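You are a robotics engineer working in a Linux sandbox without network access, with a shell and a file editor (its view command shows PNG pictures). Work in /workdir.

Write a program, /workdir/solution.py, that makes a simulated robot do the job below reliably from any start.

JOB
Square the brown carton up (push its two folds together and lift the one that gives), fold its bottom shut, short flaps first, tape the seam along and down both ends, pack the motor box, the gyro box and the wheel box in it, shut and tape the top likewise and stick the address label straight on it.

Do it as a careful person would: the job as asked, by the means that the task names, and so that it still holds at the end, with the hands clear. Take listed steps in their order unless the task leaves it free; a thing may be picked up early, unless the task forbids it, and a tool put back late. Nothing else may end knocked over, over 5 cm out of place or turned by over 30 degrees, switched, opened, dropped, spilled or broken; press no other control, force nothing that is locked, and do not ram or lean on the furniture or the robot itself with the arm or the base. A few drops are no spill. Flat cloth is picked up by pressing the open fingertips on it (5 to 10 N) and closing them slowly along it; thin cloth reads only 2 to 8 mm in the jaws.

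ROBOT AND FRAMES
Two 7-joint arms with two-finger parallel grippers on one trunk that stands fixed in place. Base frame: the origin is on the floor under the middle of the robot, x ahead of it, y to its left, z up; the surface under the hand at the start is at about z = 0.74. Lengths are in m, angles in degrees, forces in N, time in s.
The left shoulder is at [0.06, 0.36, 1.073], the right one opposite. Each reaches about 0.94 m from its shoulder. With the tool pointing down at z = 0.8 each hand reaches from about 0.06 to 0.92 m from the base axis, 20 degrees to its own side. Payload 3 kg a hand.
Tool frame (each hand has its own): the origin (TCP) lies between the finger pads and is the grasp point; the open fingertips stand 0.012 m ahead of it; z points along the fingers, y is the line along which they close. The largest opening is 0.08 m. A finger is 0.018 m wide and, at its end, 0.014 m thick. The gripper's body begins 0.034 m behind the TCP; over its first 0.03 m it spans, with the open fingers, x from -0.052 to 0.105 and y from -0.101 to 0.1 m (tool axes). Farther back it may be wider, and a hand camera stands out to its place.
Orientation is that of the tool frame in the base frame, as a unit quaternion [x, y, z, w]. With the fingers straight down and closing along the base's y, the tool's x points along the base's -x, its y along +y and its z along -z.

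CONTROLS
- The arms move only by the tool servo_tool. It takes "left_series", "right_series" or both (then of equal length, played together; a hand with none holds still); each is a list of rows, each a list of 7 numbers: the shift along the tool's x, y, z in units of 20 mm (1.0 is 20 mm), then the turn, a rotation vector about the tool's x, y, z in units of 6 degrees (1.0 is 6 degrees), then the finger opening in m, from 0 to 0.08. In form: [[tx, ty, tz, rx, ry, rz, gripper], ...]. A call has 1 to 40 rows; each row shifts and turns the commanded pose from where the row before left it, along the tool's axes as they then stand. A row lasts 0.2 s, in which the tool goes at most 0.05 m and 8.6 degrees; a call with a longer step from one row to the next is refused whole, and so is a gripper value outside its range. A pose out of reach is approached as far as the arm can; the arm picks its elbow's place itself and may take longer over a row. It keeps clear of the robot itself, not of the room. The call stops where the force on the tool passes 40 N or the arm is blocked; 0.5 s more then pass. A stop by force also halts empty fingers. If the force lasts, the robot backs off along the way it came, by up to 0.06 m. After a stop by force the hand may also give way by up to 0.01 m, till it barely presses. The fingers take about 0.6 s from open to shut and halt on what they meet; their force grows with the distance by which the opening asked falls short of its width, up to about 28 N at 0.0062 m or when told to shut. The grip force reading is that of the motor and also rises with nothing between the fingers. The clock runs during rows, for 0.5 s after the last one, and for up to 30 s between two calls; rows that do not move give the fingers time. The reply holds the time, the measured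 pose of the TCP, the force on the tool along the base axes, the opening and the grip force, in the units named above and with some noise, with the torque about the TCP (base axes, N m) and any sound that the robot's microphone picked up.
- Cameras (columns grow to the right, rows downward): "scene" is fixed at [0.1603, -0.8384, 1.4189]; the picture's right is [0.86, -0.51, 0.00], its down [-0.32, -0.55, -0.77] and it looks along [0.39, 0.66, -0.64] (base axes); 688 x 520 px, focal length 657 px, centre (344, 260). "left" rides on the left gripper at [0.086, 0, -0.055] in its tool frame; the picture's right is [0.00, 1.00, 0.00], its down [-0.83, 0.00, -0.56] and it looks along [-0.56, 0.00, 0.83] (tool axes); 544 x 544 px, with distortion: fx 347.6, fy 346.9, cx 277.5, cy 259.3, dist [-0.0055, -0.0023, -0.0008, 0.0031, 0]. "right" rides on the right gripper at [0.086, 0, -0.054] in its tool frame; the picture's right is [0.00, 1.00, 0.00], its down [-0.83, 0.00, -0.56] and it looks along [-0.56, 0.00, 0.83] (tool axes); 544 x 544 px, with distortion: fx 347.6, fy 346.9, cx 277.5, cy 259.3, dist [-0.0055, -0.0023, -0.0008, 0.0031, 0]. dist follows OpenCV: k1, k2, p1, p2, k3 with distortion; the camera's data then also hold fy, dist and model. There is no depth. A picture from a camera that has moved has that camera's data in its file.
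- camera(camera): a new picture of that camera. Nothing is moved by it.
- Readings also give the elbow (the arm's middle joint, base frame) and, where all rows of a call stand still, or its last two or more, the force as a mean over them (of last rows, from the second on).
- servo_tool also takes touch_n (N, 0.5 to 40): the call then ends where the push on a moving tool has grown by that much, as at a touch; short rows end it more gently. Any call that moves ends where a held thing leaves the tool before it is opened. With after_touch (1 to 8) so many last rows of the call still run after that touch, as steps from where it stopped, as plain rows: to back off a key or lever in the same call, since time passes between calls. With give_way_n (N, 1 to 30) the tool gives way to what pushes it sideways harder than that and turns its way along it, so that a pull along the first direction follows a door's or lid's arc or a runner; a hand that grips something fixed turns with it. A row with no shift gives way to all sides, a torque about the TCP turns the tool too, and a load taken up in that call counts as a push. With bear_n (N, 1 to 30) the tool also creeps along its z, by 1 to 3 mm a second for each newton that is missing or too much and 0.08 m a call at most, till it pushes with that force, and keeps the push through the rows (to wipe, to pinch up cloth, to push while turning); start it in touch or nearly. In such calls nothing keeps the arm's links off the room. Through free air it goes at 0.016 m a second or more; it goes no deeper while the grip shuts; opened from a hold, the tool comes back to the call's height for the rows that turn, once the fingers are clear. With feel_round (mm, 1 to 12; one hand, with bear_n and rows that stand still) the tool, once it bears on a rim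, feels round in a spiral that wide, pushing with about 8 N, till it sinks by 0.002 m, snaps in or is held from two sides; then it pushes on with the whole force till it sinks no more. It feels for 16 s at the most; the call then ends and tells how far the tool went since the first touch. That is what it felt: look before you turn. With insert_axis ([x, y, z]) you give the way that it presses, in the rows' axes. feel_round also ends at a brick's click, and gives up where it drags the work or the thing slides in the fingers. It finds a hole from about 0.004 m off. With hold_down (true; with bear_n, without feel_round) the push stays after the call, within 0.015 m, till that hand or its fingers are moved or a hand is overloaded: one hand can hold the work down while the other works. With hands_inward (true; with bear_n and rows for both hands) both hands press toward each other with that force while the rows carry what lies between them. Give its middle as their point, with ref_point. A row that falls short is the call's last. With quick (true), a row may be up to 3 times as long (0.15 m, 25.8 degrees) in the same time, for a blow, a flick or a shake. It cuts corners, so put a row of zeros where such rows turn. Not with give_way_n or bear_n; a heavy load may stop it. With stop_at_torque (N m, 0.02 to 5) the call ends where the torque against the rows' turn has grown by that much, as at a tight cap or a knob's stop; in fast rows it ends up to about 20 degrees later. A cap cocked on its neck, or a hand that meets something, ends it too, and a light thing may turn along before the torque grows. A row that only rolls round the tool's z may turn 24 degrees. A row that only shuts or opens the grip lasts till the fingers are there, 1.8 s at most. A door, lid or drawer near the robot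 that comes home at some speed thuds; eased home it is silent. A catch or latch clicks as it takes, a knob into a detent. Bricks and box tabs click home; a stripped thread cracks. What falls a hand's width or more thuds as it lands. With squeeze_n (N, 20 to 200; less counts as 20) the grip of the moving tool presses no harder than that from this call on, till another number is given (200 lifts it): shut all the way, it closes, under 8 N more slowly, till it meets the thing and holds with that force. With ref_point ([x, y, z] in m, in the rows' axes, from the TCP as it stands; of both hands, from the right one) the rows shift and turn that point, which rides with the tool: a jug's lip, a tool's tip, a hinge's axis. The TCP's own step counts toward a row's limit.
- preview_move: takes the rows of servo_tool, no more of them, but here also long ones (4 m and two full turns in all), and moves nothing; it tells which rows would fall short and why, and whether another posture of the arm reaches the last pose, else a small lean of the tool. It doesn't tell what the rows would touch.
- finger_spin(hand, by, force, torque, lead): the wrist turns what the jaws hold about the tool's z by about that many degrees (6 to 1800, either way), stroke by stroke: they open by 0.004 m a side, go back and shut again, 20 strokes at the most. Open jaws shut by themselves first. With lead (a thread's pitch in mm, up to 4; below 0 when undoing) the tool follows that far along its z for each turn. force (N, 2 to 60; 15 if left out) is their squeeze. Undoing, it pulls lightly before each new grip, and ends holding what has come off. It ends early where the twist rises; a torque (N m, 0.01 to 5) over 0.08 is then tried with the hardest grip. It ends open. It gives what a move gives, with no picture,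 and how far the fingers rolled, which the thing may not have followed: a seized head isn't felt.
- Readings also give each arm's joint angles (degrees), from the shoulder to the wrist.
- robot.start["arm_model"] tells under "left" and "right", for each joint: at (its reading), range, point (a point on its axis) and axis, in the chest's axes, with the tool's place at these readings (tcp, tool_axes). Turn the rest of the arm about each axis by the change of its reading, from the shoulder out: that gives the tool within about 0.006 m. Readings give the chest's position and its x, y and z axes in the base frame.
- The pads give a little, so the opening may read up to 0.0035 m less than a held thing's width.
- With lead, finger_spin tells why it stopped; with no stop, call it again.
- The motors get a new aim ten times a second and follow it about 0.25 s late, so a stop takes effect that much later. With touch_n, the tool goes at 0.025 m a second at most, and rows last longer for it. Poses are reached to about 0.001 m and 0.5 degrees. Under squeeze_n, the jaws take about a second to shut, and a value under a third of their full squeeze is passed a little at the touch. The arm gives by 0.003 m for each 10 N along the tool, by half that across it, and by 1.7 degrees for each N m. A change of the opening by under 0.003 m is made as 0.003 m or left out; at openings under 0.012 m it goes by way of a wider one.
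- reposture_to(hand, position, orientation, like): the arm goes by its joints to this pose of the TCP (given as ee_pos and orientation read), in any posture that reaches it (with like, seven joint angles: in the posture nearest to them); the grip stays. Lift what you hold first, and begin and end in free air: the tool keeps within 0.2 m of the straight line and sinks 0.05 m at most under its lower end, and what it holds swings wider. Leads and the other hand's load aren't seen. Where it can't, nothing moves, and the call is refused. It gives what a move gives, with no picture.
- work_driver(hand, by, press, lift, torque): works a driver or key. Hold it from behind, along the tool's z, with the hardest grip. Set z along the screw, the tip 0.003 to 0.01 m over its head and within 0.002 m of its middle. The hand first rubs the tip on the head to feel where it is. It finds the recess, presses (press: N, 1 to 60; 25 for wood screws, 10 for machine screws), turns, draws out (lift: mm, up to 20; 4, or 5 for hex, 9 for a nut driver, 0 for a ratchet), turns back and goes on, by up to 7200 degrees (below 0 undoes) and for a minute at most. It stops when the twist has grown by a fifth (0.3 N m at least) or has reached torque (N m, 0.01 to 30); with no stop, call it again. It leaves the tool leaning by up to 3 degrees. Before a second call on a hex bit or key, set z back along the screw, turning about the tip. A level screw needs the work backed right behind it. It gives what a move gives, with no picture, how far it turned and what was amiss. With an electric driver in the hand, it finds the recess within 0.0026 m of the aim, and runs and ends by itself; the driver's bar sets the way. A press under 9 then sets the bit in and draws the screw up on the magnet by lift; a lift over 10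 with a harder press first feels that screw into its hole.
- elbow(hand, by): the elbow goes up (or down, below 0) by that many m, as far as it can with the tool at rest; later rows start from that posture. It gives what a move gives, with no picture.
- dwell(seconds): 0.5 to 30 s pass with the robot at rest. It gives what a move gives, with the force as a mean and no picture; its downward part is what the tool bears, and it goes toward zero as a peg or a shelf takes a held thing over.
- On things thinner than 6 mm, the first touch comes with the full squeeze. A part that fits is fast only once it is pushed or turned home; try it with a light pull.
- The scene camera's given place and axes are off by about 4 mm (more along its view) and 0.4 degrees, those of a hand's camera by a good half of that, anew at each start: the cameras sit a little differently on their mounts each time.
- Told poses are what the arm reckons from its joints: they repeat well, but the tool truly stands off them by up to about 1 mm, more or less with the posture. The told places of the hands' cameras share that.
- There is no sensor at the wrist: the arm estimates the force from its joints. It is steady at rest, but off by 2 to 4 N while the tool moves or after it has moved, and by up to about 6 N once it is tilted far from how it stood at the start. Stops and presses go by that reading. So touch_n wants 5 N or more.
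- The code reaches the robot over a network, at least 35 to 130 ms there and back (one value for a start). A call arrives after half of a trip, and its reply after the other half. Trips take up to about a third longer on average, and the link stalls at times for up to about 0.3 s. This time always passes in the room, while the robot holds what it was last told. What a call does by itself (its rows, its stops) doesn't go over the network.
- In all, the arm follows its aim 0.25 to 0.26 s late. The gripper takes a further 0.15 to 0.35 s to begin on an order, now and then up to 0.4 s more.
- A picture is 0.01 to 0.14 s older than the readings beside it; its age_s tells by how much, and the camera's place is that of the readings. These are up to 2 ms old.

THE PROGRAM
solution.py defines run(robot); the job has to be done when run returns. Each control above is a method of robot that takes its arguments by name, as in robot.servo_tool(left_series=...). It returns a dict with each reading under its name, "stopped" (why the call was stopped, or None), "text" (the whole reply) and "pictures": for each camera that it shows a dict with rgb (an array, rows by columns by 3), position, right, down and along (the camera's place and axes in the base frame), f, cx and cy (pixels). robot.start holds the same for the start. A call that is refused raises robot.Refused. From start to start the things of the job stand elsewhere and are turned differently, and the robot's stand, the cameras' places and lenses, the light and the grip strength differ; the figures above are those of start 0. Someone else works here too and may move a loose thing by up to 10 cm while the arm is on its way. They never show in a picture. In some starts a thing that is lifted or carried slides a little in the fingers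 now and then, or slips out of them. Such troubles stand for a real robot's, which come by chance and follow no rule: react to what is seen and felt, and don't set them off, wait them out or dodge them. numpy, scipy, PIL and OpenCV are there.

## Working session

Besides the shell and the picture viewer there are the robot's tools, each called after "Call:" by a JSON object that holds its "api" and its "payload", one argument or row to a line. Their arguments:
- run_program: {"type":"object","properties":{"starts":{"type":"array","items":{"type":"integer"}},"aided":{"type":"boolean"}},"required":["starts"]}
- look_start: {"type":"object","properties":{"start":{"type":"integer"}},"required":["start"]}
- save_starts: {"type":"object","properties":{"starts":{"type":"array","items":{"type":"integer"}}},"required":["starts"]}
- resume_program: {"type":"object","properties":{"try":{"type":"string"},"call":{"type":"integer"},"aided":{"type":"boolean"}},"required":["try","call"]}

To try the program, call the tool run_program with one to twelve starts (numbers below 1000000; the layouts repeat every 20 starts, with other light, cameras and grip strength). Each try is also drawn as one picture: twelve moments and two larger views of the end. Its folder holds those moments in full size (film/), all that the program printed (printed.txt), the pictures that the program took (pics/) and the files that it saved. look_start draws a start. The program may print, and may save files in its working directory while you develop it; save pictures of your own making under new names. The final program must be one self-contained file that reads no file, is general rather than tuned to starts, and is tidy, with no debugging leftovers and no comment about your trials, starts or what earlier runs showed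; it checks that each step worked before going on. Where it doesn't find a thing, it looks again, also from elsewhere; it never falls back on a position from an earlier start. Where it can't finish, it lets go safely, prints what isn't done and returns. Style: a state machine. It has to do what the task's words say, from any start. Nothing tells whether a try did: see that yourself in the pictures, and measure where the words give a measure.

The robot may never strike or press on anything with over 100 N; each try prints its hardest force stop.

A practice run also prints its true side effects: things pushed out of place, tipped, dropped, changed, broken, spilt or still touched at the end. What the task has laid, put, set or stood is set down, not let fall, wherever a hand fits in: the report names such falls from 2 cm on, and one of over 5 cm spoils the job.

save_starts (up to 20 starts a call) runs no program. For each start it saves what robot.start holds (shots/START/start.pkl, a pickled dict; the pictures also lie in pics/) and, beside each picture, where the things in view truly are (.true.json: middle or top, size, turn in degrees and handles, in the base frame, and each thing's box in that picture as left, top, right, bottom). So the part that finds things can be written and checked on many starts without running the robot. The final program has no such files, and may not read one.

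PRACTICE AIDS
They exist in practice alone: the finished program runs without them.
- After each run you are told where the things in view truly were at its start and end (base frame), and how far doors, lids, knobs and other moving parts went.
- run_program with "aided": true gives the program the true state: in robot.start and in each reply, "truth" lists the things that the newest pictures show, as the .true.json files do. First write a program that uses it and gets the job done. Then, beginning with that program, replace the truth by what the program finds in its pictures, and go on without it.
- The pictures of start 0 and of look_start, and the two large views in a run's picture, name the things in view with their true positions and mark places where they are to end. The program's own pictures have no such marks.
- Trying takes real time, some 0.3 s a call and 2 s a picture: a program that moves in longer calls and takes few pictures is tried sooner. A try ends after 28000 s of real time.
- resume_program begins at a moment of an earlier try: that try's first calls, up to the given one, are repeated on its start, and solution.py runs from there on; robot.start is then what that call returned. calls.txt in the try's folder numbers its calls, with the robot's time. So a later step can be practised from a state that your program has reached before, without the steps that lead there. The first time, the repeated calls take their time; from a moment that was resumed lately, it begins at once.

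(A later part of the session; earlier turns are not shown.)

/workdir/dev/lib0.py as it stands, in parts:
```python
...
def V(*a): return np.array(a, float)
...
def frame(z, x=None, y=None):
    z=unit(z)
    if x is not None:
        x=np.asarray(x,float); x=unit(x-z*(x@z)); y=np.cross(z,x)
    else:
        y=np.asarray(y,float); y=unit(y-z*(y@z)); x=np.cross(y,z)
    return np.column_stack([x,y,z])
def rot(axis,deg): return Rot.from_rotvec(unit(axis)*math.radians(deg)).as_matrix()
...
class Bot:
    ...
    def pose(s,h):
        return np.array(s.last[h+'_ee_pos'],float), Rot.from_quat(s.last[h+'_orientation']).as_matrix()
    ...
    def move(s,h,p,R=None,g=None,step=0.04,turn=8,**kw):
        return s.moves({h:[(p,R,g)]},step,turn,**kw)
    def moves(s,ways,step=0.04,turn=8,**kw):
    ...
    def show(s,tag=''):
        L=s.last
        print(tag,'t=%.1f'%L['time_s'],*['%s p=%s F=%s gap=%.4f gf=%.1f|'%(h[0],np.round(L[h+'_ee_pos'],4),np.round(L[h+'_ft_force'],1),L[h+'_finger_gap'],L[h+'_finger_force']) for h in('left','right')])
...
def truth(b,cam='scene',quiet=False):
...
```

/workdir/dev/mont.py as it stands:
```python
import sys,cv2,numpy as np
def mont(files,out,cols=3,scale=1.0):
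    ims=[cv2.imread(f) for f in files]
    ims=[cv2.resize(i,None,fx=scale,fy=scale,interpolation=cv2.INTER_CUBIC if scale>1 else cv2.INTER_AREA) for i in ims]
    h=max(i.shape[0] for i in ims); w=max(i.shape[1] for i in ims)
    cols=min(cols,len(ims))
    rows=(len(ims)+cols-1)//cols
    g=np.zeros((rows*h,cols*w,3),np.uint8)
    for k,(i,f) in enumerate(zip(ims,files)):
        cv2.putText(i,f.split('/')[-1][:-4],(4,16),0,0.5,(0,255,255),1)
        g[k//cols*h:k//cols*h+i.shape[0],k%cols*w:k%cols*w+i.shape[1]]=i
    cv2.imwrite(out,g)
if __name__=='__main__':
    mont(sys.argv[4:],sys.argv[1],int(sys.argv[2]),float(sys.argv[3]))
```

Call:
{"api": "run_program", "payload": {
  "starts": [6],
  "aided": true
}}

```text
start 6: the program ran to its end; ended at 27 s after 27 calls; force stops 1, the hardest at 40 N; side effects: parcel gyro is still touched; picture: runs/004_start6/film.png
truly, at the start (base frame, m): brown carton middle [0.498, -0.112, 0.742], turned -95.0 degrees; motor box middle [0.377, 0.095, 0.758], turned -157.0 degrees; brown carton inside top [0.46, -0.108, 0.811], turned -95.0 degrees; gyro box middle [0.496, 0.084, 0.753], turned 31.0 degrees; wheel box middle [0.512, 0.195, 0.755], turned -133.0 degrees; address label middle [0.63, 0.109, 0.815], turned -59.0 degrees; label feeder middle [0.663, 0.128, 0.777], turned -59.0 degrees; brown carton back wall middle [0.486, -0.246, 0.75], turned to 178.0 degrees (shut 90.0, open 0.0); brown carton right wall middle [0.483, -0.274, 0.744], turned to 2.0 degrees (shut 90.0, open 0.0); brown carton back bottom flap middle [0.407, -0.238, 0.75], turned to 0.0 degrees (shut 90.0, open 0.0); brown carton right bottom flap middle [0.408, -0.266, 0.744], turned to -0.0 degrees (shut 90.0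, open 0.0); brown carton back top flap middle [0.564, -0.253, 0.75], turned to 0.0 degrees (shut 90.0, open 0.0); brown carton right top flap middle [0.558, -0.28, 0.744], turned to -0.0 degrees (shut 90.0, open 0.0); brown carton front bottom flap middle [0.42, -0.104, 0.742], turned to 0.0 degrees (shut 90.0, open 0.0); brown carton left wall middle [0.501, -0.084, 0.748], turned to 2.0 degrees (shut 90.0, open 0.0); brown carton front top flap middle [0.577, -0.119, 0.742], turned to 0.0 degrees (shut 90.0, open 0.0)
truly, at the end (base frame, m): brown carton middle [0.5, -0.087, 0.742], turned -95.0 degrees; motor box middle [0.377, 0.095, 0.758], turned -157.0 degrees; brown carton inside top [0.462, -0.083, 0.811], turned -95.0 degrees; gyro box middle [0.497, 0.09, 0.753], turned 33.0 degrees; wheel box middle [0.512, 0.195, 0.755], turned -133.0 degrees; address label middle [0.63, 0.109, 0.815], turned -59.0 degrees; brown carton left wall middle [0.503, -0.059, 0.748], turned to 2.0 degrees (shut 90.0, open 0.0); brown carton left bottom flap middle [0.428, -0.053, 0.748], turned to 0.0 degrees (shut 90.0, open 0.0); brown carton left top flap middle [0.578, -0.066, 0.748], turned to 0.0 degrees (shut 90.0, open 0.0); brown carton back wall middle [0.488, -0.221, 0.75], turned to 178.0 degrees (shut 90.0, open 0.0); brown carton right wall middle [0.486, -0.249, 0.744], turned to 2.0 degrees (shut 90.0, open 0.0); brown carton front bottom flap middle [0.421, -0.08, 0.742], turned to 0.0 degrees (shut 90.0, open 0.0); brown carton front top flap middle [0.579, -0.094, 0.742], turned to 0.0 degrees (shut 90.0, open 0.0); brown carton right bottom flap middle [0.411, -0.242, 0.744], turned to -0.0 degrees (shut 90.0, open 0.0); brown carton back top flap middle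 [0.567, -0.228, 0.75], turned to 0.0 degrees (shut 90.0, open 0.0); brown carton back bottom flap middle [0.409, -0.214, 0.75], turned to 0.0 degrees (shut 90.0, open 0.0)
truly, parts that move: brown carton back wall turns from 90 (shut) to 0 (open) degrees: 178 at the start, 178 to 178 on the way, 178 at the end; brown carton right wall turns from 90 (shut) to 0 (open) degrees: 2 at the start, 2 to 2 on the way, 2 at the end; brown carton back bottom flap turns from 90 (shut) to 0 (open) degrees: 0 at the start, 0 to 0 on the way, 0 at the end; brown carton right bottom flap turns from 90 (shut) to 0 (open) degrees: -0 at the start, -0 to -0 on the way, -0 at the end; brown carton back top flap turns from 90 (shut) to 0 (open) degrees: 0 at the start, 0 to 0 on the way, 0 at the end; brown carton right top flap turns from 90 (shut) to 0 (open) degrees: -0 at the start, -0 to -0 on the way, -0 at the end; brown carton front bottom flap turns from 90 (shut) to 0 (open) degrees: 0 at the start, 0 to 0 on the way, 0 at the end; brown carton left wall turns from 90 (shut) to 0 (open) degrees: 2 at the start, 2 to 2 on the way, 2 at the end
=2 ltf=0 lbf=0 bw=178 ftf=0 fbf=0 bbf=0 btf=0 | C [0.5, -0.088, 0.742] yaw -95.0 tilt 0
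contact 0.2065640072664274 0.00753826149045389
a=5 t=10.1 l p=[0.5085 0.0054 0.7618] F=[1.2 0.2 1.1] gap=0.0402 gf=0.1| r p=[ 0.4796 -0.3263  0.7647] F=[-1.7 -0.2 -1.4] gap=0.0402 gf=0.0|
   truth lw=2 ltf=0 lbf=0 bw=178 ftf=0 fbf=0 btf=0 bbf=0 | C [0.5, -0.086, 0.742] yaw -95.0 tilt 0
a=10 t=11.1 l p=[0.5084 0.0056 0.7617] F=[1.  0.4 0.1] gap=0.0402 gf=0.0| r p=[ 0.4786 -0.3271  0.7777] F=[-1.   0.6 -1.7] gap=0.0402 gf=0.1|
   truth lw=2 lbf=0 ltf=0 bw=178 fbf=0 ftf=0 bbf=0 btf=0 | C [0.5, -0.086, 0.742] yaw -95.0 tilt 0
a=20 t=12.6 l p=[0.5085 0.0055 0.7615] F=[1.3 0.4 0.4] gap=0.0402 gf=0.1| r p=[ 0.4802 -0.3169  0.7947] F=[-1.4 -1.   0. ] gap=0.0402 gf=0.1|
   truth lw=2 lbf=0 ltf=0 bw=178 fbf=0 ftf=0 btf=0 bbf=0 | C [0.5, -0.087, 0.742] yaw -95.0 tilt 0
a=30 t=14.2 l p=[0.5085 0.0055 0.7616] F=[ 0.2 -1.1  0.5] gap=0.0402 gf=0.0| r p=[ 0.4812 -0.304   0.8109] F=[-2.4 -0.3 -1.6] gap=0.0402 gf=0.1|
   truth lw=2 lbf=0 ltf=0 bw=178 fbf=0 ftf=0 btf=0 bbf=0 | C [0.5, -0.087, 0.742] yaw -95.0 tilt 0
a=45 t=16.0 l p=[0.5086 0.0056 0.7615] F=[ 0.  -0.7  0.5] gap=0.0402 gf=0.1| r p=[ 0.4832 -0.2794  0.8309] F=[-0.6 -0.4 -2.1] gap=0.0402 gf=0.2|
   truth lw=2 bw=178 lbf=0 ltf=0 rbf=-0 fbf=0 ftf=0 btf=0 bbf=0 | C [0.5, -0.087, 0.742] yaw -95.0 tilt 0
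a=60 t=17.9 l p=[0.5086 0.0055 0.7616] F=[ 0.3 -1.   0.3] gap=0.0402 gf=0.0| r p=[ 0.4856 -0.2532  0.8481] F=[-0.9 -1.7 -2.2] gap=0.0402 gf=0.0|
   truth lw=2 lbf=0 ltf=0 bw=178 rw=2 fbf=0 ftf=0 rbf=-0 btf=0 bbf=0 | C [0.5, -0.087, 0.742] yaw -95.0 tilt 0
a=75 t=19.7 l p=[0.5086 0.0056 0.7615] F=[ 0.4 -1.1  0.6] gap=0.0402 gf=0.1| r p=[ 0.4879 -0.2253  0.8594] F=[-1.1 -2.3 -1.4] gap=0.0402 gf=0.0|
   truth lw=2 lbf=0 ltf=0 bw=178 rw=2 fbf=0 ftf=0 bbf=0 btf=0 rbf=-0 rtf=-0 | C [0.5, -0.087, 0.742] yaw -95.0 tilt 0
a=90 t=21.6 l p=[0.5085 0.0055 0.7616] F=[-0.2 -1.6  0.7] gap=0.0402 gf=0.0| r p=[ 0.4906 -0.1957  0.8628] F=[-1.9 -1.2 -1.5] gap=0.0402 gf=0.1|
   truth lw=2 lbf=0 ltf=0 bw=178 fbf=0 ftf=0 rw=2 bbf=0 btf=0 rbf=-0 rtf=-0 | C [0.5, -0.087, 0.742] yaw -95.0 tilt 0
off t=23.5 l p=[0.5085 0.0055 0.7615] F=[-0.4 -0.8  0.8] gap=0.0402 gf=0.0| r p=[ 0.4853 -0.2562  0.8624] F=[-1.4  0.  -2.2] gap=0.0402 gf=0.1|
   truth lw=2 lbf=0 ltf=0 bw=178 rw=2 fbf=0 ftf=0 rbf=-0 btf=0 bbf=0 | C [0.5, -0.087, 0.742] yaw -95.0 tilt 0
   truth lw=2 lbf=0 ltf=0 bw=178 rw=2 fbf=0 ftf=0 rbf=-0 btf=0 bbf=0 | C [0.5, -0.087, 0.742] yaw -95.0 tilt 0
```

```bash
cd /workdir && head -8 runs/004_start6/printed.txt | cut -c1-250; ls runs/004_start6/pics/*.png | head -8; python3 dev/mont.py tmp/m.png 2 1.3 $(ls runs/004_start6/pics/*.png | sed -n 4,7p)
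```

```text
above t=3.3 l p=[0.5083 0.0055 0.8565] F=[-0.3  1.7  0.6] gap=0.0402 gf=0.1| r p=[ 0.475  -0.3683  0.8556] F=[-1.1 -0.1  0.6] gap=0.0402 gf=0.1|
   STOP stopped in row 5 (left hand): the force on the tool passed its limit at 40 N (the readings are from after the stop); the commanded pose is now the measured one
down t=5.1 l p=[0.5079 0.005  0.7606] F=[-0.1 -2.6  1.5] gap=0.0402 gf=0.0| r p=[ 0.4754 -0.3671  0.7601] F=[-1.  -0.8 -0.6] gap=0.0402 gf=0.1|
   truth lw=2 lbf=0 ltf=0 bw=178 fbf=0 ftf=0 btf=0 bbf=0 | C [0.498, -0.112, 0.742] yaw -95.0 tilt 0
touch t=8.9 l p=[0.5086 0.0064 0.7616] F=[0.9 2.8 2.1] gap=0.0402 gf=0.0| r p=[ 0.4786 -0.3295  0.7568] F=[-1.3 -7.4  3.1] gap=0.0402 gf=0.1|
   truth lw=2 ltf=0 lbf=0 bw=178 ftf=0 fbf=0 bbf=0 btf=0 | C [0.5, -0.088, 0.742] yaw -95.0 tilt 0
contact 0.2065640072664274 0.00753826149045389
a=5 t=10.1 l p=[0.5085 0.0054 0.7618] F=[1.2 0.2 1.1] gap=0.0402 gf=0.1| r p=[ 0.4796 -0.3263  0.7647] F=[-1.7 -0.2 -1.4] gap=0.0402 gf=0.0|
runs/004_start6/pics/000_left.png
runs/004_start6/pics/000_right.png
runs/004_start6/pics/000_scene.png
runs/004_start6/pics/004_left.png
runs/004_start6/pics/005_right.png
runs/004_start6/pics/006_scene.png
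runs/004_start6/pics/008_scene.png
runs/004_start6/pics/010_scene.png
```

View /workdir/tmp/m.png

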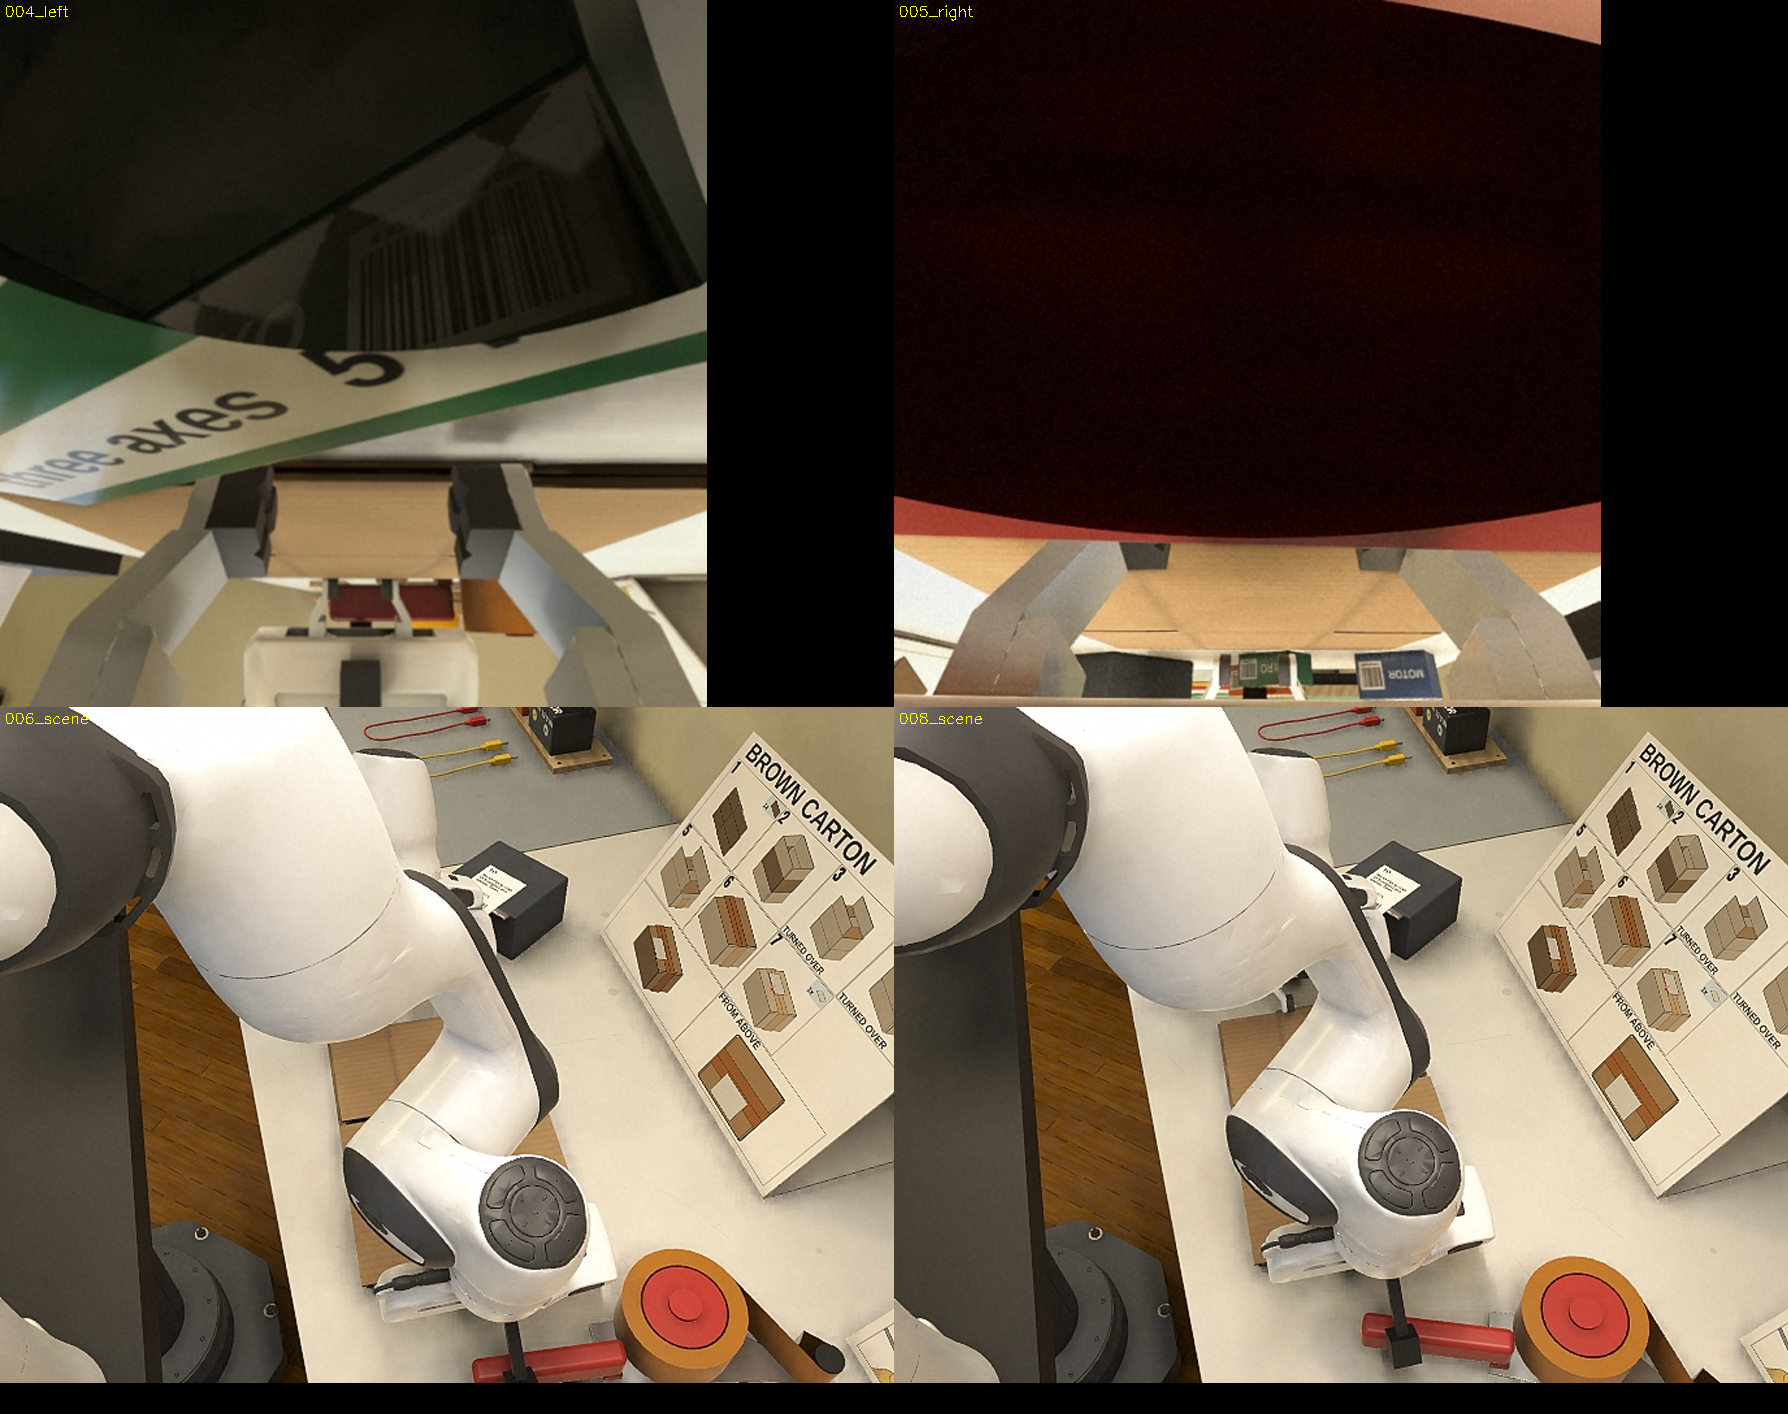

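```bash
cd /workdir && cat > dev/e3.py <<'EOF'
def run(robot):
    b=Bot(robot)
    o=V(0.498,-0.112,0.74); ex=rot(Z,-95)@X; ey=np.cross(Z,ex)
    P=lambda s,h,w=0:o+ex*s+Z*h+ey*w
    def tool(d,tilt): # leaning back from push direction d; camera outside
        z=-Z*math.cos(math.radians(tilt))+d*math.sin(math.radians(tilt))
        return frame(z,x=-d)
    def tcp(corner,R): return corner-R@V(-0.009,0,0.012)
    RL=tool(ex,0); RR=tool(-ex,0)
    pl=tcp(P(-0.102,0.002),RL); pr=tcp(P(0.24,0.002),RR)
    b.moves({'left':[(pl+0.1*Z,RL,0.04)],'right':[(pr+0.1*Z,RR,0.04)]}); b.show('above')
    b.moves({'left':[(pl,RL,0.04)],'right':[(pr,RR,0.04)]},step=0.02); b.show('down')
    b.move('right',pr-ex*0.04,RR,step=0.003,touch_n=10); b.show('touch')
    truth(b,'left'); truth(b,'right')
    p0,_=b.pose('right'); c0=p0+RR@V(-0.009,0,0.012)
    s0=(c0-o)@ex; print('contact',s0,c0[2]-0.74)
    piv=P(s0-0.137,0.002)
    last=0
    for a in [5,10,20,30,45]:
        way=[]
        for t in np.arange(last+2.5,a+0.1,2.5):
            r=0.137-0.002-0.010*min(1,max(0,(t-10)/30))
            c=piv+r*(ex*math.cos(math.radians(t))+Z*math.sin(math.radians(t)))
            R=tool(-ex,min(max(0,t-10),30))
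            way.append((tcp(c,R),R,None))
        last=a
        b.moves({'right':way}); b.show('a=%d'%a); truth(b,'left')
    truth(b); truth(b,'right')
    p,R=b.pose('right')
    b.move('right',p+ex*0.06,R,step=0.01); b.show('off'); truth(b,'left')
    robot.dwell(seconds=3); truth(b)
EOF
cat dev/lib0.py dev/e3.py > solution.py
```

```text
(no output)
```

Call:
{"api": "run_program", "payload": {
  "starts": [6],
  "aided": true
}}

```text
start 6: the program ran to its end; ended at 20 s after 21 calls; force stops 0; side effects: none; picture: runs/005_start6/film.png
truly, at the start (base frame, m): brown carton middle [0.498, -0.112, 0.742], turned -95.0 degrees; motor box middle [0.377, 0.095, 0.758], turned -157.0 degrees; brown carton inside top [0.46, -0.108, 0.811], turned -95.0 degrees; gyro box middle [0.496, 0.084, 0.753], turned 31.0 degrees; wheel box middle [0.512, 0.195, 0.755], turned -133.0 degrees; address label middle [0.63, 0.109, 0.815], turned -59.0 degrees; label feeder middle [0.663, 0.128, 0.777], turned -59.0 degrees; brown carton back wall middle [0.486, -0.246, 0.75], turned to 178.0 degrees (shut 90.0, open 0.0); brown carton right wall middle [0.483, -0.274, 0.744], turned to 2.0 degrees (shut 90.0, open 0.0); brown carton back bottom flap middle [0.407, -0.238, 0.75], turned to 0.0 degrees (shut 90.0, open 0.0); brown carton right bottom flap middle [0.408, -0.266, 0.744], turned to -0.0 degrees (shut 90.0, open 0.0); brown carton back top flap middle [0.564, -0.253, 0.75], turned to 0.0 degrees (shut 90.0, open 0.0); brown carton right top flap middle [0.558, -0.28, 0.744], turned to -0.0 degrees (shut 90.0, open 0.0); brown carton front bottom flap middle [0.42, -0.104, 0.742], turned to 0.0 degrees (shut 90.0, open 0.0); brown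 carton left wall middle [0.501, -0.084, 0.748], turned to 2.0 degrees (shut 90.0, open 0.0); brown carton front top flap middle [0.577, -0.119, 0.742], turned to 0.0 degrees (shut 90.0, open 0.0)
truly, at the end (base frame, m): brown carton middle [0.499, -0.102, 0.742], turned -94.0 degrees; motor box middle [0.377, 0.095, 0.758], turned -157.0 degrees; brown carton inside top [0.46, -0.1, 0.811], turned -94.0 degrees; gyro box middle [0.496, 0.084, 0.753], turned 31.0 degrees; wheel box middle [0.512, 0.195, 0.755], turned -133.0 degrees; address label middle [0.63, 0.109, 0.815], turned -59.0 degrees; brown carton left wall middle [0.501, -0.075, 0.748], turned to 2.0 degrees (shut 90.0, open 0.0); brown carton left top flap middle [0.576, -0.081, 0.748], turned to 0.1 degrees (shut 90.0, open 0.0); brown carton left bottom flap middle [0.426, -0.069, 0.748], turned to 0.1 degrees (shut 90.0, open 0.0); brown carton right wall middle [0.487, -0.265, 0.744], turned to 2.0 degrees (shut 90.0, open 0.0); brown carton front top flap middle [0.578, -0.108, 0.742], turned to -0.0 degrees (shut 90.0, open 0.0); brown carton front bottom flap middle [0.42, -0.097, 0.742], turned to -0.0 degrees (shut 90.0, open 0.0); brown carton back wall middle [0.489, -0.237, 0.75], turned to 178.0 degrees (shut 90.0, open 0.0); brown carton right bottom flap middle [0.412, -0.259, 0.744], turned to 0.2 degrees (shut 90.0, open 0.0); brown carton right top flap middle [0.562, -0.27, 0.744], turned to 0.2 degrees (shut 90.0, open 0.0); brown carton back bottom flap middle [0.41, -0.231, 0.75], turned to 0.3 degrees (shut 90.0, open 0.0)
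truly, parts that move: brown carton back wall turns from 90 (shut) to 0 (open) degrees: 178 at the start, 178 to 178 on the way, 178 at the end; brown carton right wall turns from 90 (shut) to 0 (open) degrees: 2 at the start, 2 to 2 on the way, 2 at the end; brown carton back bottom flap turns from 90 (shut) to 0 (open) degrees: 0 at the start, 0 to 0.3 on the way, 0.3 at the end; brown carton right bottom flap turns from 90 (shut) to 0 (open) degrees: -0 at the start, -0.1 to 0.2 on the way, 0.2 at the end; brown carton back top flap turns from 90 (shut) to 0 (open) degrees: 0 at the start, 0 to 0.2 on the way, 0.2 at the end; brown carton right top flap turns from 90 (shut) to 0 (open) degrees: -0 at the start, -0 to 0.2 on the way, 0.2 at the end; brown carton front bottom flap turns from 90 (shut) to 0 (open) degrees: 0 at the start, 0 to 0 on the way, -0 at the end; brown carton left wall turns from 90 (shut) to 0 (open) degrees: 2 at the start, 2 to 2 on the way, 2 at the end
as much as was asked; the commanded pose now lies on the row's line, as far along as the tool got
touch t=7.6 l p=[0.5091 0.0025 0.754 ] F=[ 2.1 -0.9  1.5] gap=0.0402 gf=0.0| r p=[ 0.4782 -0.339   0.7543] F=[-1.1 -2.4 -1.1] gap=0.0402 gf=0.1|
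   truth lw=2 rw=2 bw=178 ltf=0 rtf=-0 rbf=-0 lbf=0 ftf=0 btf=0 bbf=0 fbf=0 | C [0.498, -0.101, 0.742] yaw -95.0 tilt 0
   truth lw=2 rw=2 bw=178 ltf=0 rtf=-0 rbf=-0 lbf=0 ftf=0 btf=0 bbf=0 fbf=0 | C [0.498, -0.101, 0.742] yaw -95.0 tilt 0
contact 0.2188618801732299 0.0022999999999999687
a=5 t=8.8 l p=[0.5094 0.0038 0.7538] F=[1.6 2.1 1.6] gap=0.0402 gf=0.2| r p=[ 0.4787 -0.3375  0.7658] F=[-1.4 -5.  -2.2] gap=0.0402 gf=0.1|
   truth lw=2 rw=2 bw=178 ltf=0 rtf=-0 lbf=0 rbf=-0 ftf=0 btf=0 bbf=0 fbf=0 | C [0.498, -0.099, 0.745] yaw -95.0 tilt 2
a=10 t=9.8 l p=[0.509  0.0045 0.7536] F=[1.  3.5 2.2] gap=0.0402 gf=0.0| r p=[ 0.4782 -0.336   0.7778] F=[-2.2 -5.3 -2.3] gap=0.0402 gf=0.6|
   truth lw=2 rw=2 bw=178 ltf=0 rtf=-0 lbf=0 rbf=-0 ftf=0 btf=0 bbf=0 fbf=0 | C [0.498, -0.099, 0.749] yaw -95.0 tilt 4
a=20 t=11.3 l p=[0.5102 0.0083 0.7536] F=[ 1.4 12.6  4.5] gap=0.0402 gf=0.3| r p=[ 0.4801 -0.3307  0.7987] F=[ -1.8 -14.7  -0.6] gap=0.0402 gf=0.3|
   truth lw=2 rw=2 ltf=0 bw=178 lbf=0 rtf=-0 rbf=-0 ftf=0 fbf=0 btf=0 bbf=0 | C [0.5, -0.094, 0.755] yaw -95.0 tilt 8
a=30 t=12.8 l p=[0.5115 0.0137 0.7532] F=[ 2.2 23.9  5.9] gap=0.0402 gf=0.3| r p=[ 0.4803 -0.323   0.8167] F=[ -2.6 -27.6   4.2] gap=0.0402 gf=0.1|
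   truth lw=2 rw=2 ltf=0 bw=178 lbf=0 rtf=-0 rbf=-0 ftf=0 fbf=0 btf=0 bbf=0 | C [0.501, -0.088, 0.761] yaw -95.0 tilt 12
a=45 t=14.6 l p=[0.5104 0.0084 0.7536] F=[ 1.8 12.2  2.2] gap=0.0398 gf=0.0| r p=[ 0.4817 -0.2921  0.8361] F=[ -3.8 -18.1   5.9] gap=0.0402 gf=0.0|
   truth rw=2 lw=2 bw=178 rbf=-0.1 rtf=-0 ltf=0 lbf=0 bbf=0 btf=0 ftf=0 fbf=0 | C [0.501, -0.088, 0.78] yaw -94.0 tilt 24
   truth rw=2 lw=2 bw=178 rbf=-0.1 rtf=-0 ltf=0 lbf=0 bbf=0 btf=0 ftf=0 fbf=0 | C [0.501, -0.088, 0.78] yaw -94.0 tilt 24
   truth rw=2 lw=2 bw=178 rbf=-0.1 rtf=-0 ltf=0 lbf=0 bbf=0 btf=0 ftf=0 fbf=0 | C [0.501, -0.088, 0.78] yaw -94.0 tilt 24
off t=16.6 l p=[0.5087 0.0024 0.7535] F=[0.2 0.1 0.8] gap=0.0402 gf=0.1| r p=[ 0.4752 -0.3441  0.8329] F=[-0.5  0.5 -2.4] gap=0.0402 gf=0.1|
   truth lw=2 ltf=0.1 lbf=0.1 rw=2 ftf=-0 fbf=-0 bw=178 rbf=0.2 rtf=0.2 bbf=0.3 btf=0.2 | C [0.499, -0.102, 0.742] yaw -94.0 tilt 0
   truth lw=2 ltf=0.1 lbf=0.1 rw=2 ftf=-0 fbf=-0 rbf=0.2 rtf=0.2 bbf=0.3 btf=0.2 | C [0.499, -0.102, 0.742] yaw -94.0 tilt 0
```

```bash
cd /workdir && head -4 runs/005_start6/printed.txt | cut -c1-450; python3 dev/mont.py tmp/m.png 4 0.9 $(ls runs/005_start6/pics/*.png | sed -n 4,11p)
cat > dev/e3.py <<'EOF'
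def run(robot):
    b=Bot(robot)
    o=V(0.498,-0.112,0.74); ex=rot(Z,-95)@X; ey=np.cross(Z,ex)
    P=lambda s,h,w=0:o+ex*s+Z*h+ey*w
    def tool(d,tilt): # leaning back from push direction d; camera outside
        z=-Z*math.cos(math.radians(tilt))+d*math.sin(math.radians(tilt))
        return frame(z,x=-d)
    def tcp(corner,R): return corner-R@V(-0.009,0,0.012)
    RL=tool(ex,0); RR=tool(-ex,0)
    pl=tcp(P(-0.102,0.002),RL); pr=tcp(P(0.24,0.002),RR)
    b.moves({'left':[(pl+0.1*Z,RL,0.04)],'right':[(pr+0.1*Z,RR,0.04)]}); b.show('above')
    b.moves({'left':[(pl,RL,0.04)],'right':[(pr,RR,0.04)]},step=0.02); b.show('down')
    b.move('right',pr-ex*0.02,RR,step=0.005); b.show('near')
    for k in range(7):
        p,R=b.pose('right')
        b.move('right',p-ex*0.004,R,step=0.002); b.show('push')
        truth(b,'left')
    truth(b,'right')
EOF
cat dev/lib0.py dev/e3.py > solution.py
```

```text
above t=3.2 l p=[ 0.5077 -0.0023  0.8541] F=[ 0.8  1.  -0.1] gap=0.0402 gf=0.1| r p=[ 0.4753 -0.3607  0.8539] F=[-0.4 -0.2  1.2] gap=0.0402 gf=0.1|
down t=5.0 l p=[ 0.508  -0.0009  0.7536] F=[ 0.7 -1.5  1. ] gap=0.0402 gf=0.0| r p=[ 0.4769 -0.3596  0.7543] F=[-1.1 -0.9  0.5] gap=0.0402 gf=0.1|
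   STOP stopped in row 10 (right hand): the force on the tool changed by as much as was asked; the commanded pose now lies on the row's line, as far along as the tool got
touch t=7.6 l p=[0.5091 0.0025 0.754 ] F=[ 2.1 -0.9  1.5] gap=0.0402 gf=0.0| r p=[ 0.4782 -0.339   0.7543] F=[-1.1 -2.4 -1.1] gap=0.0402 gf=0.1|
```

View /workdir/tmp/m.png

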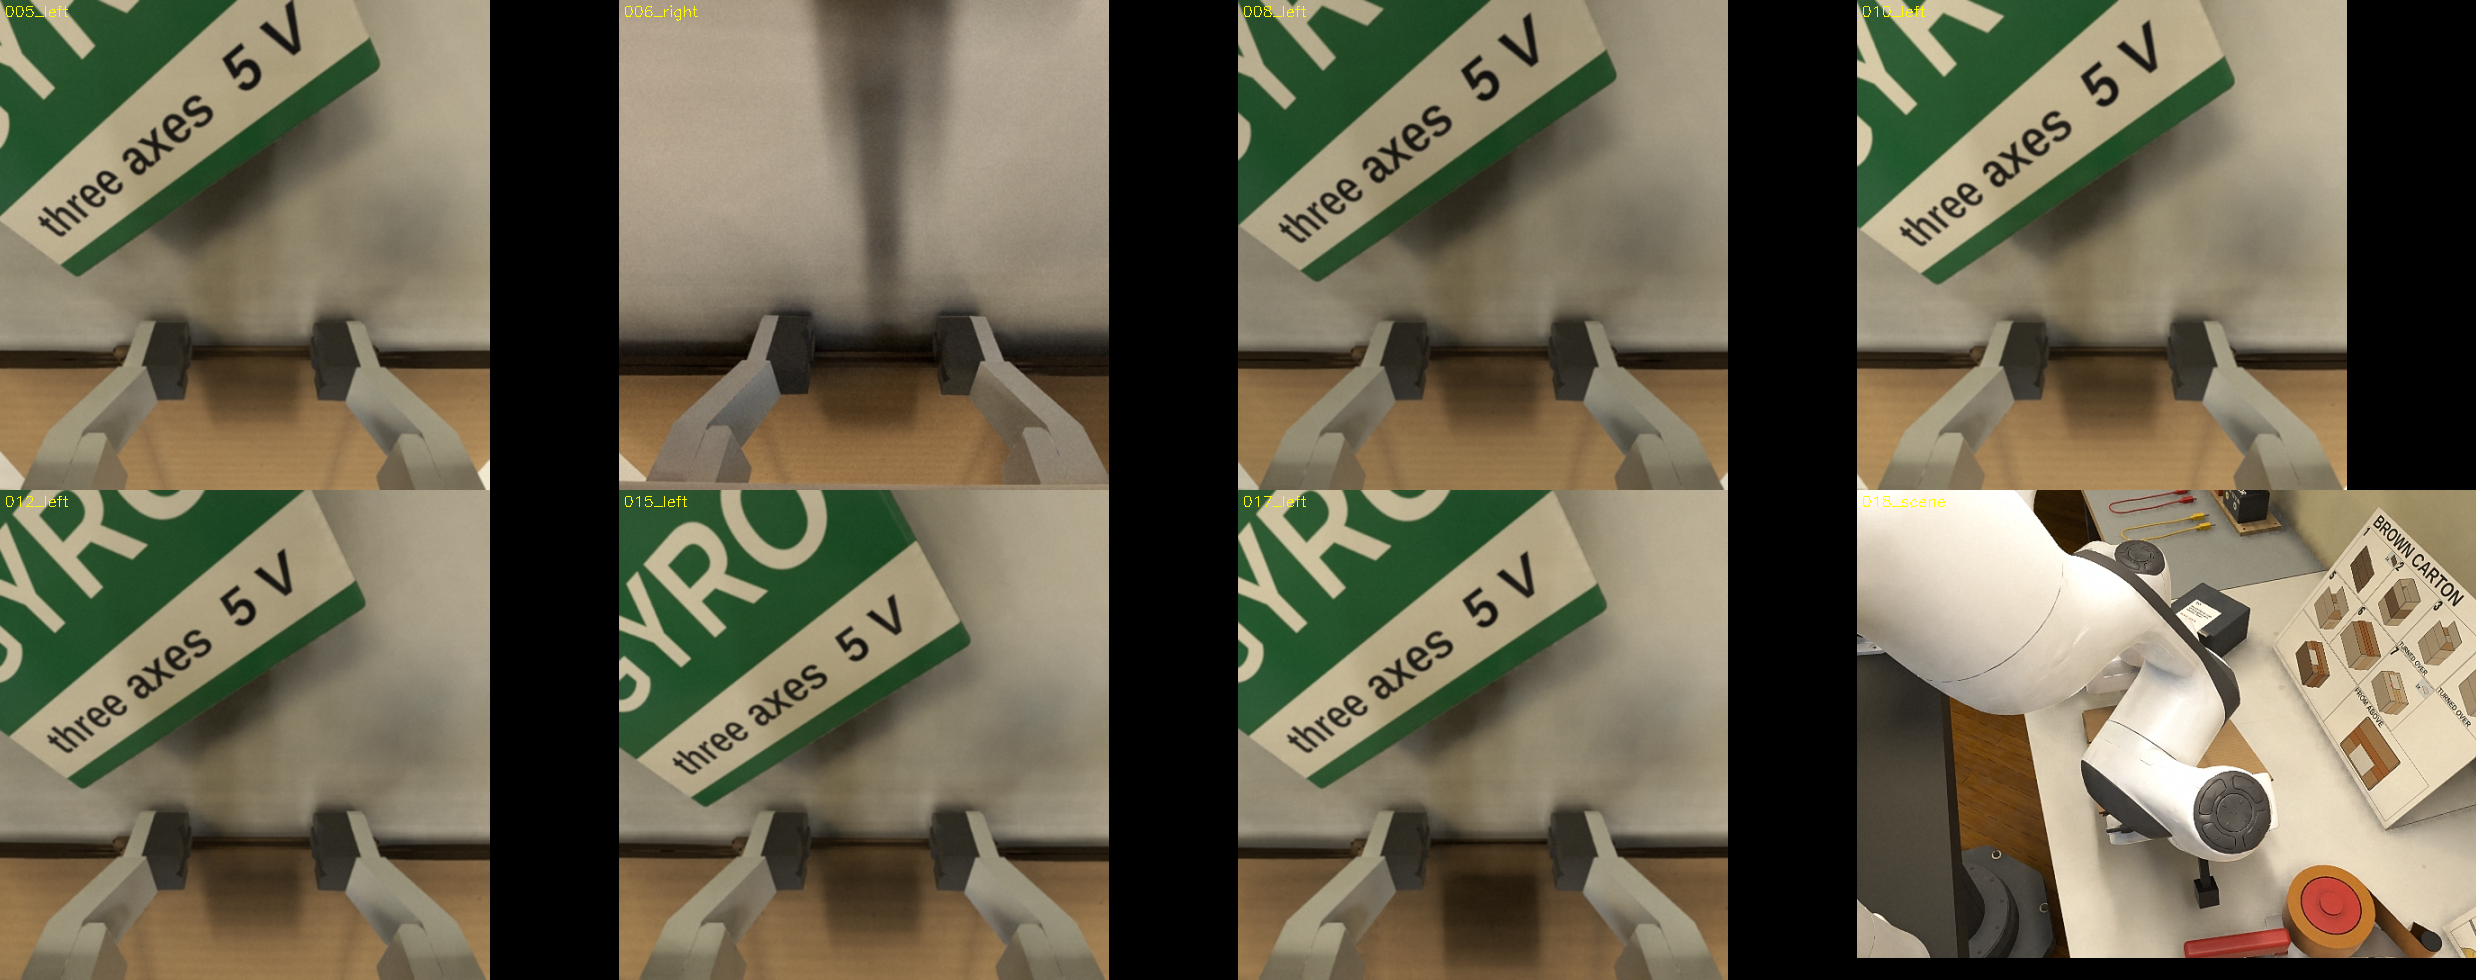

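Call:
{"api": "run_program", "payload": {
  "starts": [6],
  "aided": true
}}

```text
start 6: the program ran to its end; ended at 14 s after 18 calls; force stops 1, the hardest at 40 N; side effects: parcel is still touched; parcel right is still touched; parcel back is still touched; parcel left is still touched; picture: runs/006_start6/film.png
truly, at the start (base frame, m): brown carton middle [0.498, -0.112, 0.742], turned -95.0 degrees; motor box middle [0.377, 0.095, 0.758], turned -157.0 degrees; brown carton inside top [0.46, -0.108, 0.811], turned -95.0 degrees; gyro box middle [0.496, 0.084, 0.753], turned 31.0 degrees; wheel box middle [0.512, 0.195, 0.755], turned -133.0 degrees; address label middle [0.63, 0.109, 0.815], turned -59.0 degrees; label feeder middle [0.663, 0.128, 0.777], turned -59.0 degrees; brown carton back wall middle [0.486, -0.246, 0.75], turned to 178.0 degrees (shut 90.0, open 0.0); brown carton right wall middle [0.483, -0.274, 0.744], turned to 2.0 degrees (shut 90.0, open 0.0); brown carton back bottom flap middle [0.407, -0.238, 0.75], turned to 0.0 degrees (shut 90.0, open 0.0); brown carton right bottom flap middle [0.408, -0.266, 0.744], turned to -0.0 degrees (shut 90.0, open 0.0); brown carton back top flap middle [0.564, -0.253, 0.75], turned to 0.0 degrees (shut 90.0, open 0.0); brown carton right top flap middle [0.558, -0.28, 0.744], turned to -0.0 degrees (shut 90.0, open 0.0); brown carton front bottom flap middle [0.42, -0.104, 0.742], turned to 0.0 degrees (shut 90.0, open 0.0); brown carton left wall middle [0.501, -0.084, 0.748], turned to 2.0 degrees (shut 90.0, open 0.0); brown carton front top flap middle [0.577, -0.119, 0.742], turned to 0.0 degrees (shut 90.0, open 0.0)
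truly, at the end (base frame, m): brown carton middle [0.501, -0.09, 0.742], turned -95.0 degrees; gyro box middle [0.496, 0.084, 0.753], turned 31.0 degrees; address label middle [0.63, 0.109, 0.815], turned -59.0 degrees; brown carton left wall middle [0.503, -0.062, 0.748], turned to 2.0 degrees (shut 90.0, open 0.0); brown carton right wall middle [0.485, -0.252, 0.744], turned to 2.0 degrees (shut 90.0, open 0.0); brown carton back wall middle [0.488, -0.224, 0.75], turned to 178.0 degrees (shut 90.0, open 0.0); brown carton left top flap middle [0.578, -0.069, 0.748], turned to 0.0 degrees (shut 90.0, open 0.0); brown carton right top flap middle [0.56, -0.259, 0.744], turned to -0.0 degrees (shut 90.0, open 0.0); brown carton right bottom flap middle [0.41, -0.245, 0.744], turned to -0.0 degrees (shut 90.0, open 0.0); brown carton left bottom flap middle [0.428, -0.055, 0.748], turned to 0.0 degrees (shut 90.0, open 0.0); brown carton front top flap middle [0.579, -0.097, 0.742], turned to 0.0 degrees (shut 90.0, open 0.0); brown carton back top flap middle [0.567, -0.232, 0.75], turned to 0.0 degrees (shut 90.0, open 0.0); brown carton back bottom flap middle [0.409, -0.217, 0.75], turned to 0.0 degrees (shut 90.0, open 0.0); brown carton front bottom flap middle [0.422, -0.082, 0.742], turned to 0.0 degrees (shut 90.0, open 0.0); red tape gun middle [0.59, -0.449, 0.769], turned -9.0 degrees; label feeder middle [0.663, 0.128, 0.777], turned -59.0 degrees
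truly, parts that move: brown carton back wall turns from 90 (shut) to 0 (open) degrees: 178 at the start, 178 to 178 on the way, 178 at the end; brown carton right wall turns from 90 (shut) to 0 (open) degrees: 2 at the start, 2 to 2 on the way, 2 at the end; brown carton back bottom flap turns from 90 (shut) to 0 (open) degrees: 0 at the start, 0 to 0 on the way, 0 at the end; brown carton right bottom flap turns from 90 (shut) to 0 (open) degrees: -0 at the start, -0 to -0 on the way, -0 at the end; brown carton back top flap turns from 90 (shut) to 0 (open) degrees: 0 at the start, 0 to 0 on the way, 0 at the end; brown carton right top flap turns from 90 (shut) to 0 (open) degrees: -0 at the start, -0 to -0 on the way, -0 at the end; brown carton front bottom flap turns from 90 (shut) to 0 (open) degrees: 0 at the start, 0 to 0 on the way, 0 at the end; brown carton left wall turns from 90 (shut) to 0 (open) degrees: 2 at the start, 2 to 2 on the way, 2 at the end
58 -0.3599  0.8542] F=[-0.5  0.   1.3] gap=0.0402 gf=0.1|
down t=4.8 l p=[ 0.5083 -0.0012  0.7538] F=[ 1.4 -0.4  1.9] gap=0.0402 gf=0.0| r p=[ 0.4764 -0.36    0.7545] F=[-0.7 -0.1  0.5] gap=0.0402 gf=0.1|
near t=6.1 l p=[ 5.084e-01 -1.000e-04  7.540e-01] F=[1.4 2.3 2.1] gap=0.0402 gf=0.4| r p=[ 0.4781 -0.3417  0.7535] F=[-1.7 -4.9  0.6] gap=0.0402 gf=0.1|
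push t=7.1 l p=[0.5091 0.0019 0.7536] F=[2.1 7.  3.3] gap=0.0402 gf=0.0| r p=[ 0.478  -0.3395  0.7538] F=[-1.8 -9.5  0.7] gap=0.0402 gf=0.2|
   truth lw=2 rw=2 bw=178 ltf=0 rtf=-0 rbf=-0 lbf=0 btf=0 ftf=0 bbf=0 fbf=0 | C [0.498, -0.101, 0.742] yaw -95.0 tilt 0
push t=8.2 l p=[0.5094 0.0035 0.7537] F=[ 3.2 10.8  4.5] gap=0.0402 gf=0.0| r p=[ 0.4781 -0.3376  0.7538] F=[ -2.2 -15.4   0.7] gap=0.0402 gf=0.1|
   truth lw=2 rw=2 bw=178 ltf=0 rtf=-0 lbf=0 rbf=-0 btf=0 ftf=0 bbf=0 fbf=0 | C [0.499, -0.099, 0.742] yaw -95.0 tilt 0
push t=9.2 l p=[0.5097 0.0056 0.7538] F=[ 3.2 15.3  5.1] gap=0.0402 gf=0.1| r p=[ 0.478  -0.3354  0.7537] F=[ -2.5 -20.3   1.1] gap=0.0402 gf=0.0|
   truth lw=2 rw=2 bw=178 ltf=0 rtf=-0 lbf=0 rbf=-0 btf=0 ftf=0 bbf=0 fbf=0 | C [0.499, -0.097, 0.742] yaw -95.0 tilt 0
push t=10.3 l p=[0.5102 0.0075 0.7539] F=[ 3.8 19.8  5.3] gap=0.0402 gf=0.2| r p=[ 0.4784 -0.3334  0.7538] F=[ -3.2 -25.7   1.6] gap=0.0402 gf=0.1|
   truth lw=2 rw=2 bw=178 ltf=0 rtf=-0 lbf=0 rbf=-0 btf=0 ftf=0 bbf=0 fbf=0 | C [0.5, -0.095, 0.742] yaw -95.0 tilt 0
push t=11.4 l p=[0.5109 0.0101 0.7535] F=[ 3.7 24.6  5.4] gap=0.0402 gf=0.1| r p=[ 0.4789 -0.3309  0.7538] F=[ -3.9 -30.6   2.2] gap=0.0402 gf=0.0|
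   truth lw=2 rw=2 bw=178 ltf=0 rtf=-0 lbf=0 rbf=-0 btf=0 ftf=0 bbf=0 fbf=0 | C [0.5, -0.093, 0.742] yaw -95.0 tilt 0
push t=12.5 l p=[0.5113 0.012  0.7536] F=[ 3.9 29.4  6.3] gap=0.0402 gf=0.3| r p=[ 0.4785 -0.3287  0.7539] F=[ -3.9 -35.8   2.5] gap=0.0402 gf=0.1|
   truth lw=2 rw=2 bw=178 ltf=0 rtf=-0 lbf=0 rbf=-0 btf=0 ftf=0 bbf=0 fbf=0 | C [0.5, -0.091, 0.742] yaw -95.0 tilt 0
   STOP stopped in row 2 (right hand): the force on the tool passed its limit at 40 N (the readings are from after the stop); the commanded pose is now the measured one
push t=13.7 l p=[0.5118 0.0133 0.754 ] F=[1.5 1.3 0.6] gap=0.0402 gf=0.0| r p=[ 0.4789 -0.3277  0.7539] F=[-1.7 -2.4  0.4] gap=0.0402 gf=0.0|
   truth lw=2 rw=2 bw=178 ltf=0 rtf=-0 rbf=-0 lbf=0 ftf=0 btf=0 bbf=0 fbf=0 | C [0.501, -0.09, 0.742] yaw -95.0 tilt 0
   truth lw=2 rw=2 bw=178 ltf=0 rtf=-0 rbf=-0 lbf=0 ftf=0 btf=0 bbf=0 fbf=0 | C [0.501, -0.09, 0.742] yaw -95.0 tilt 0
```

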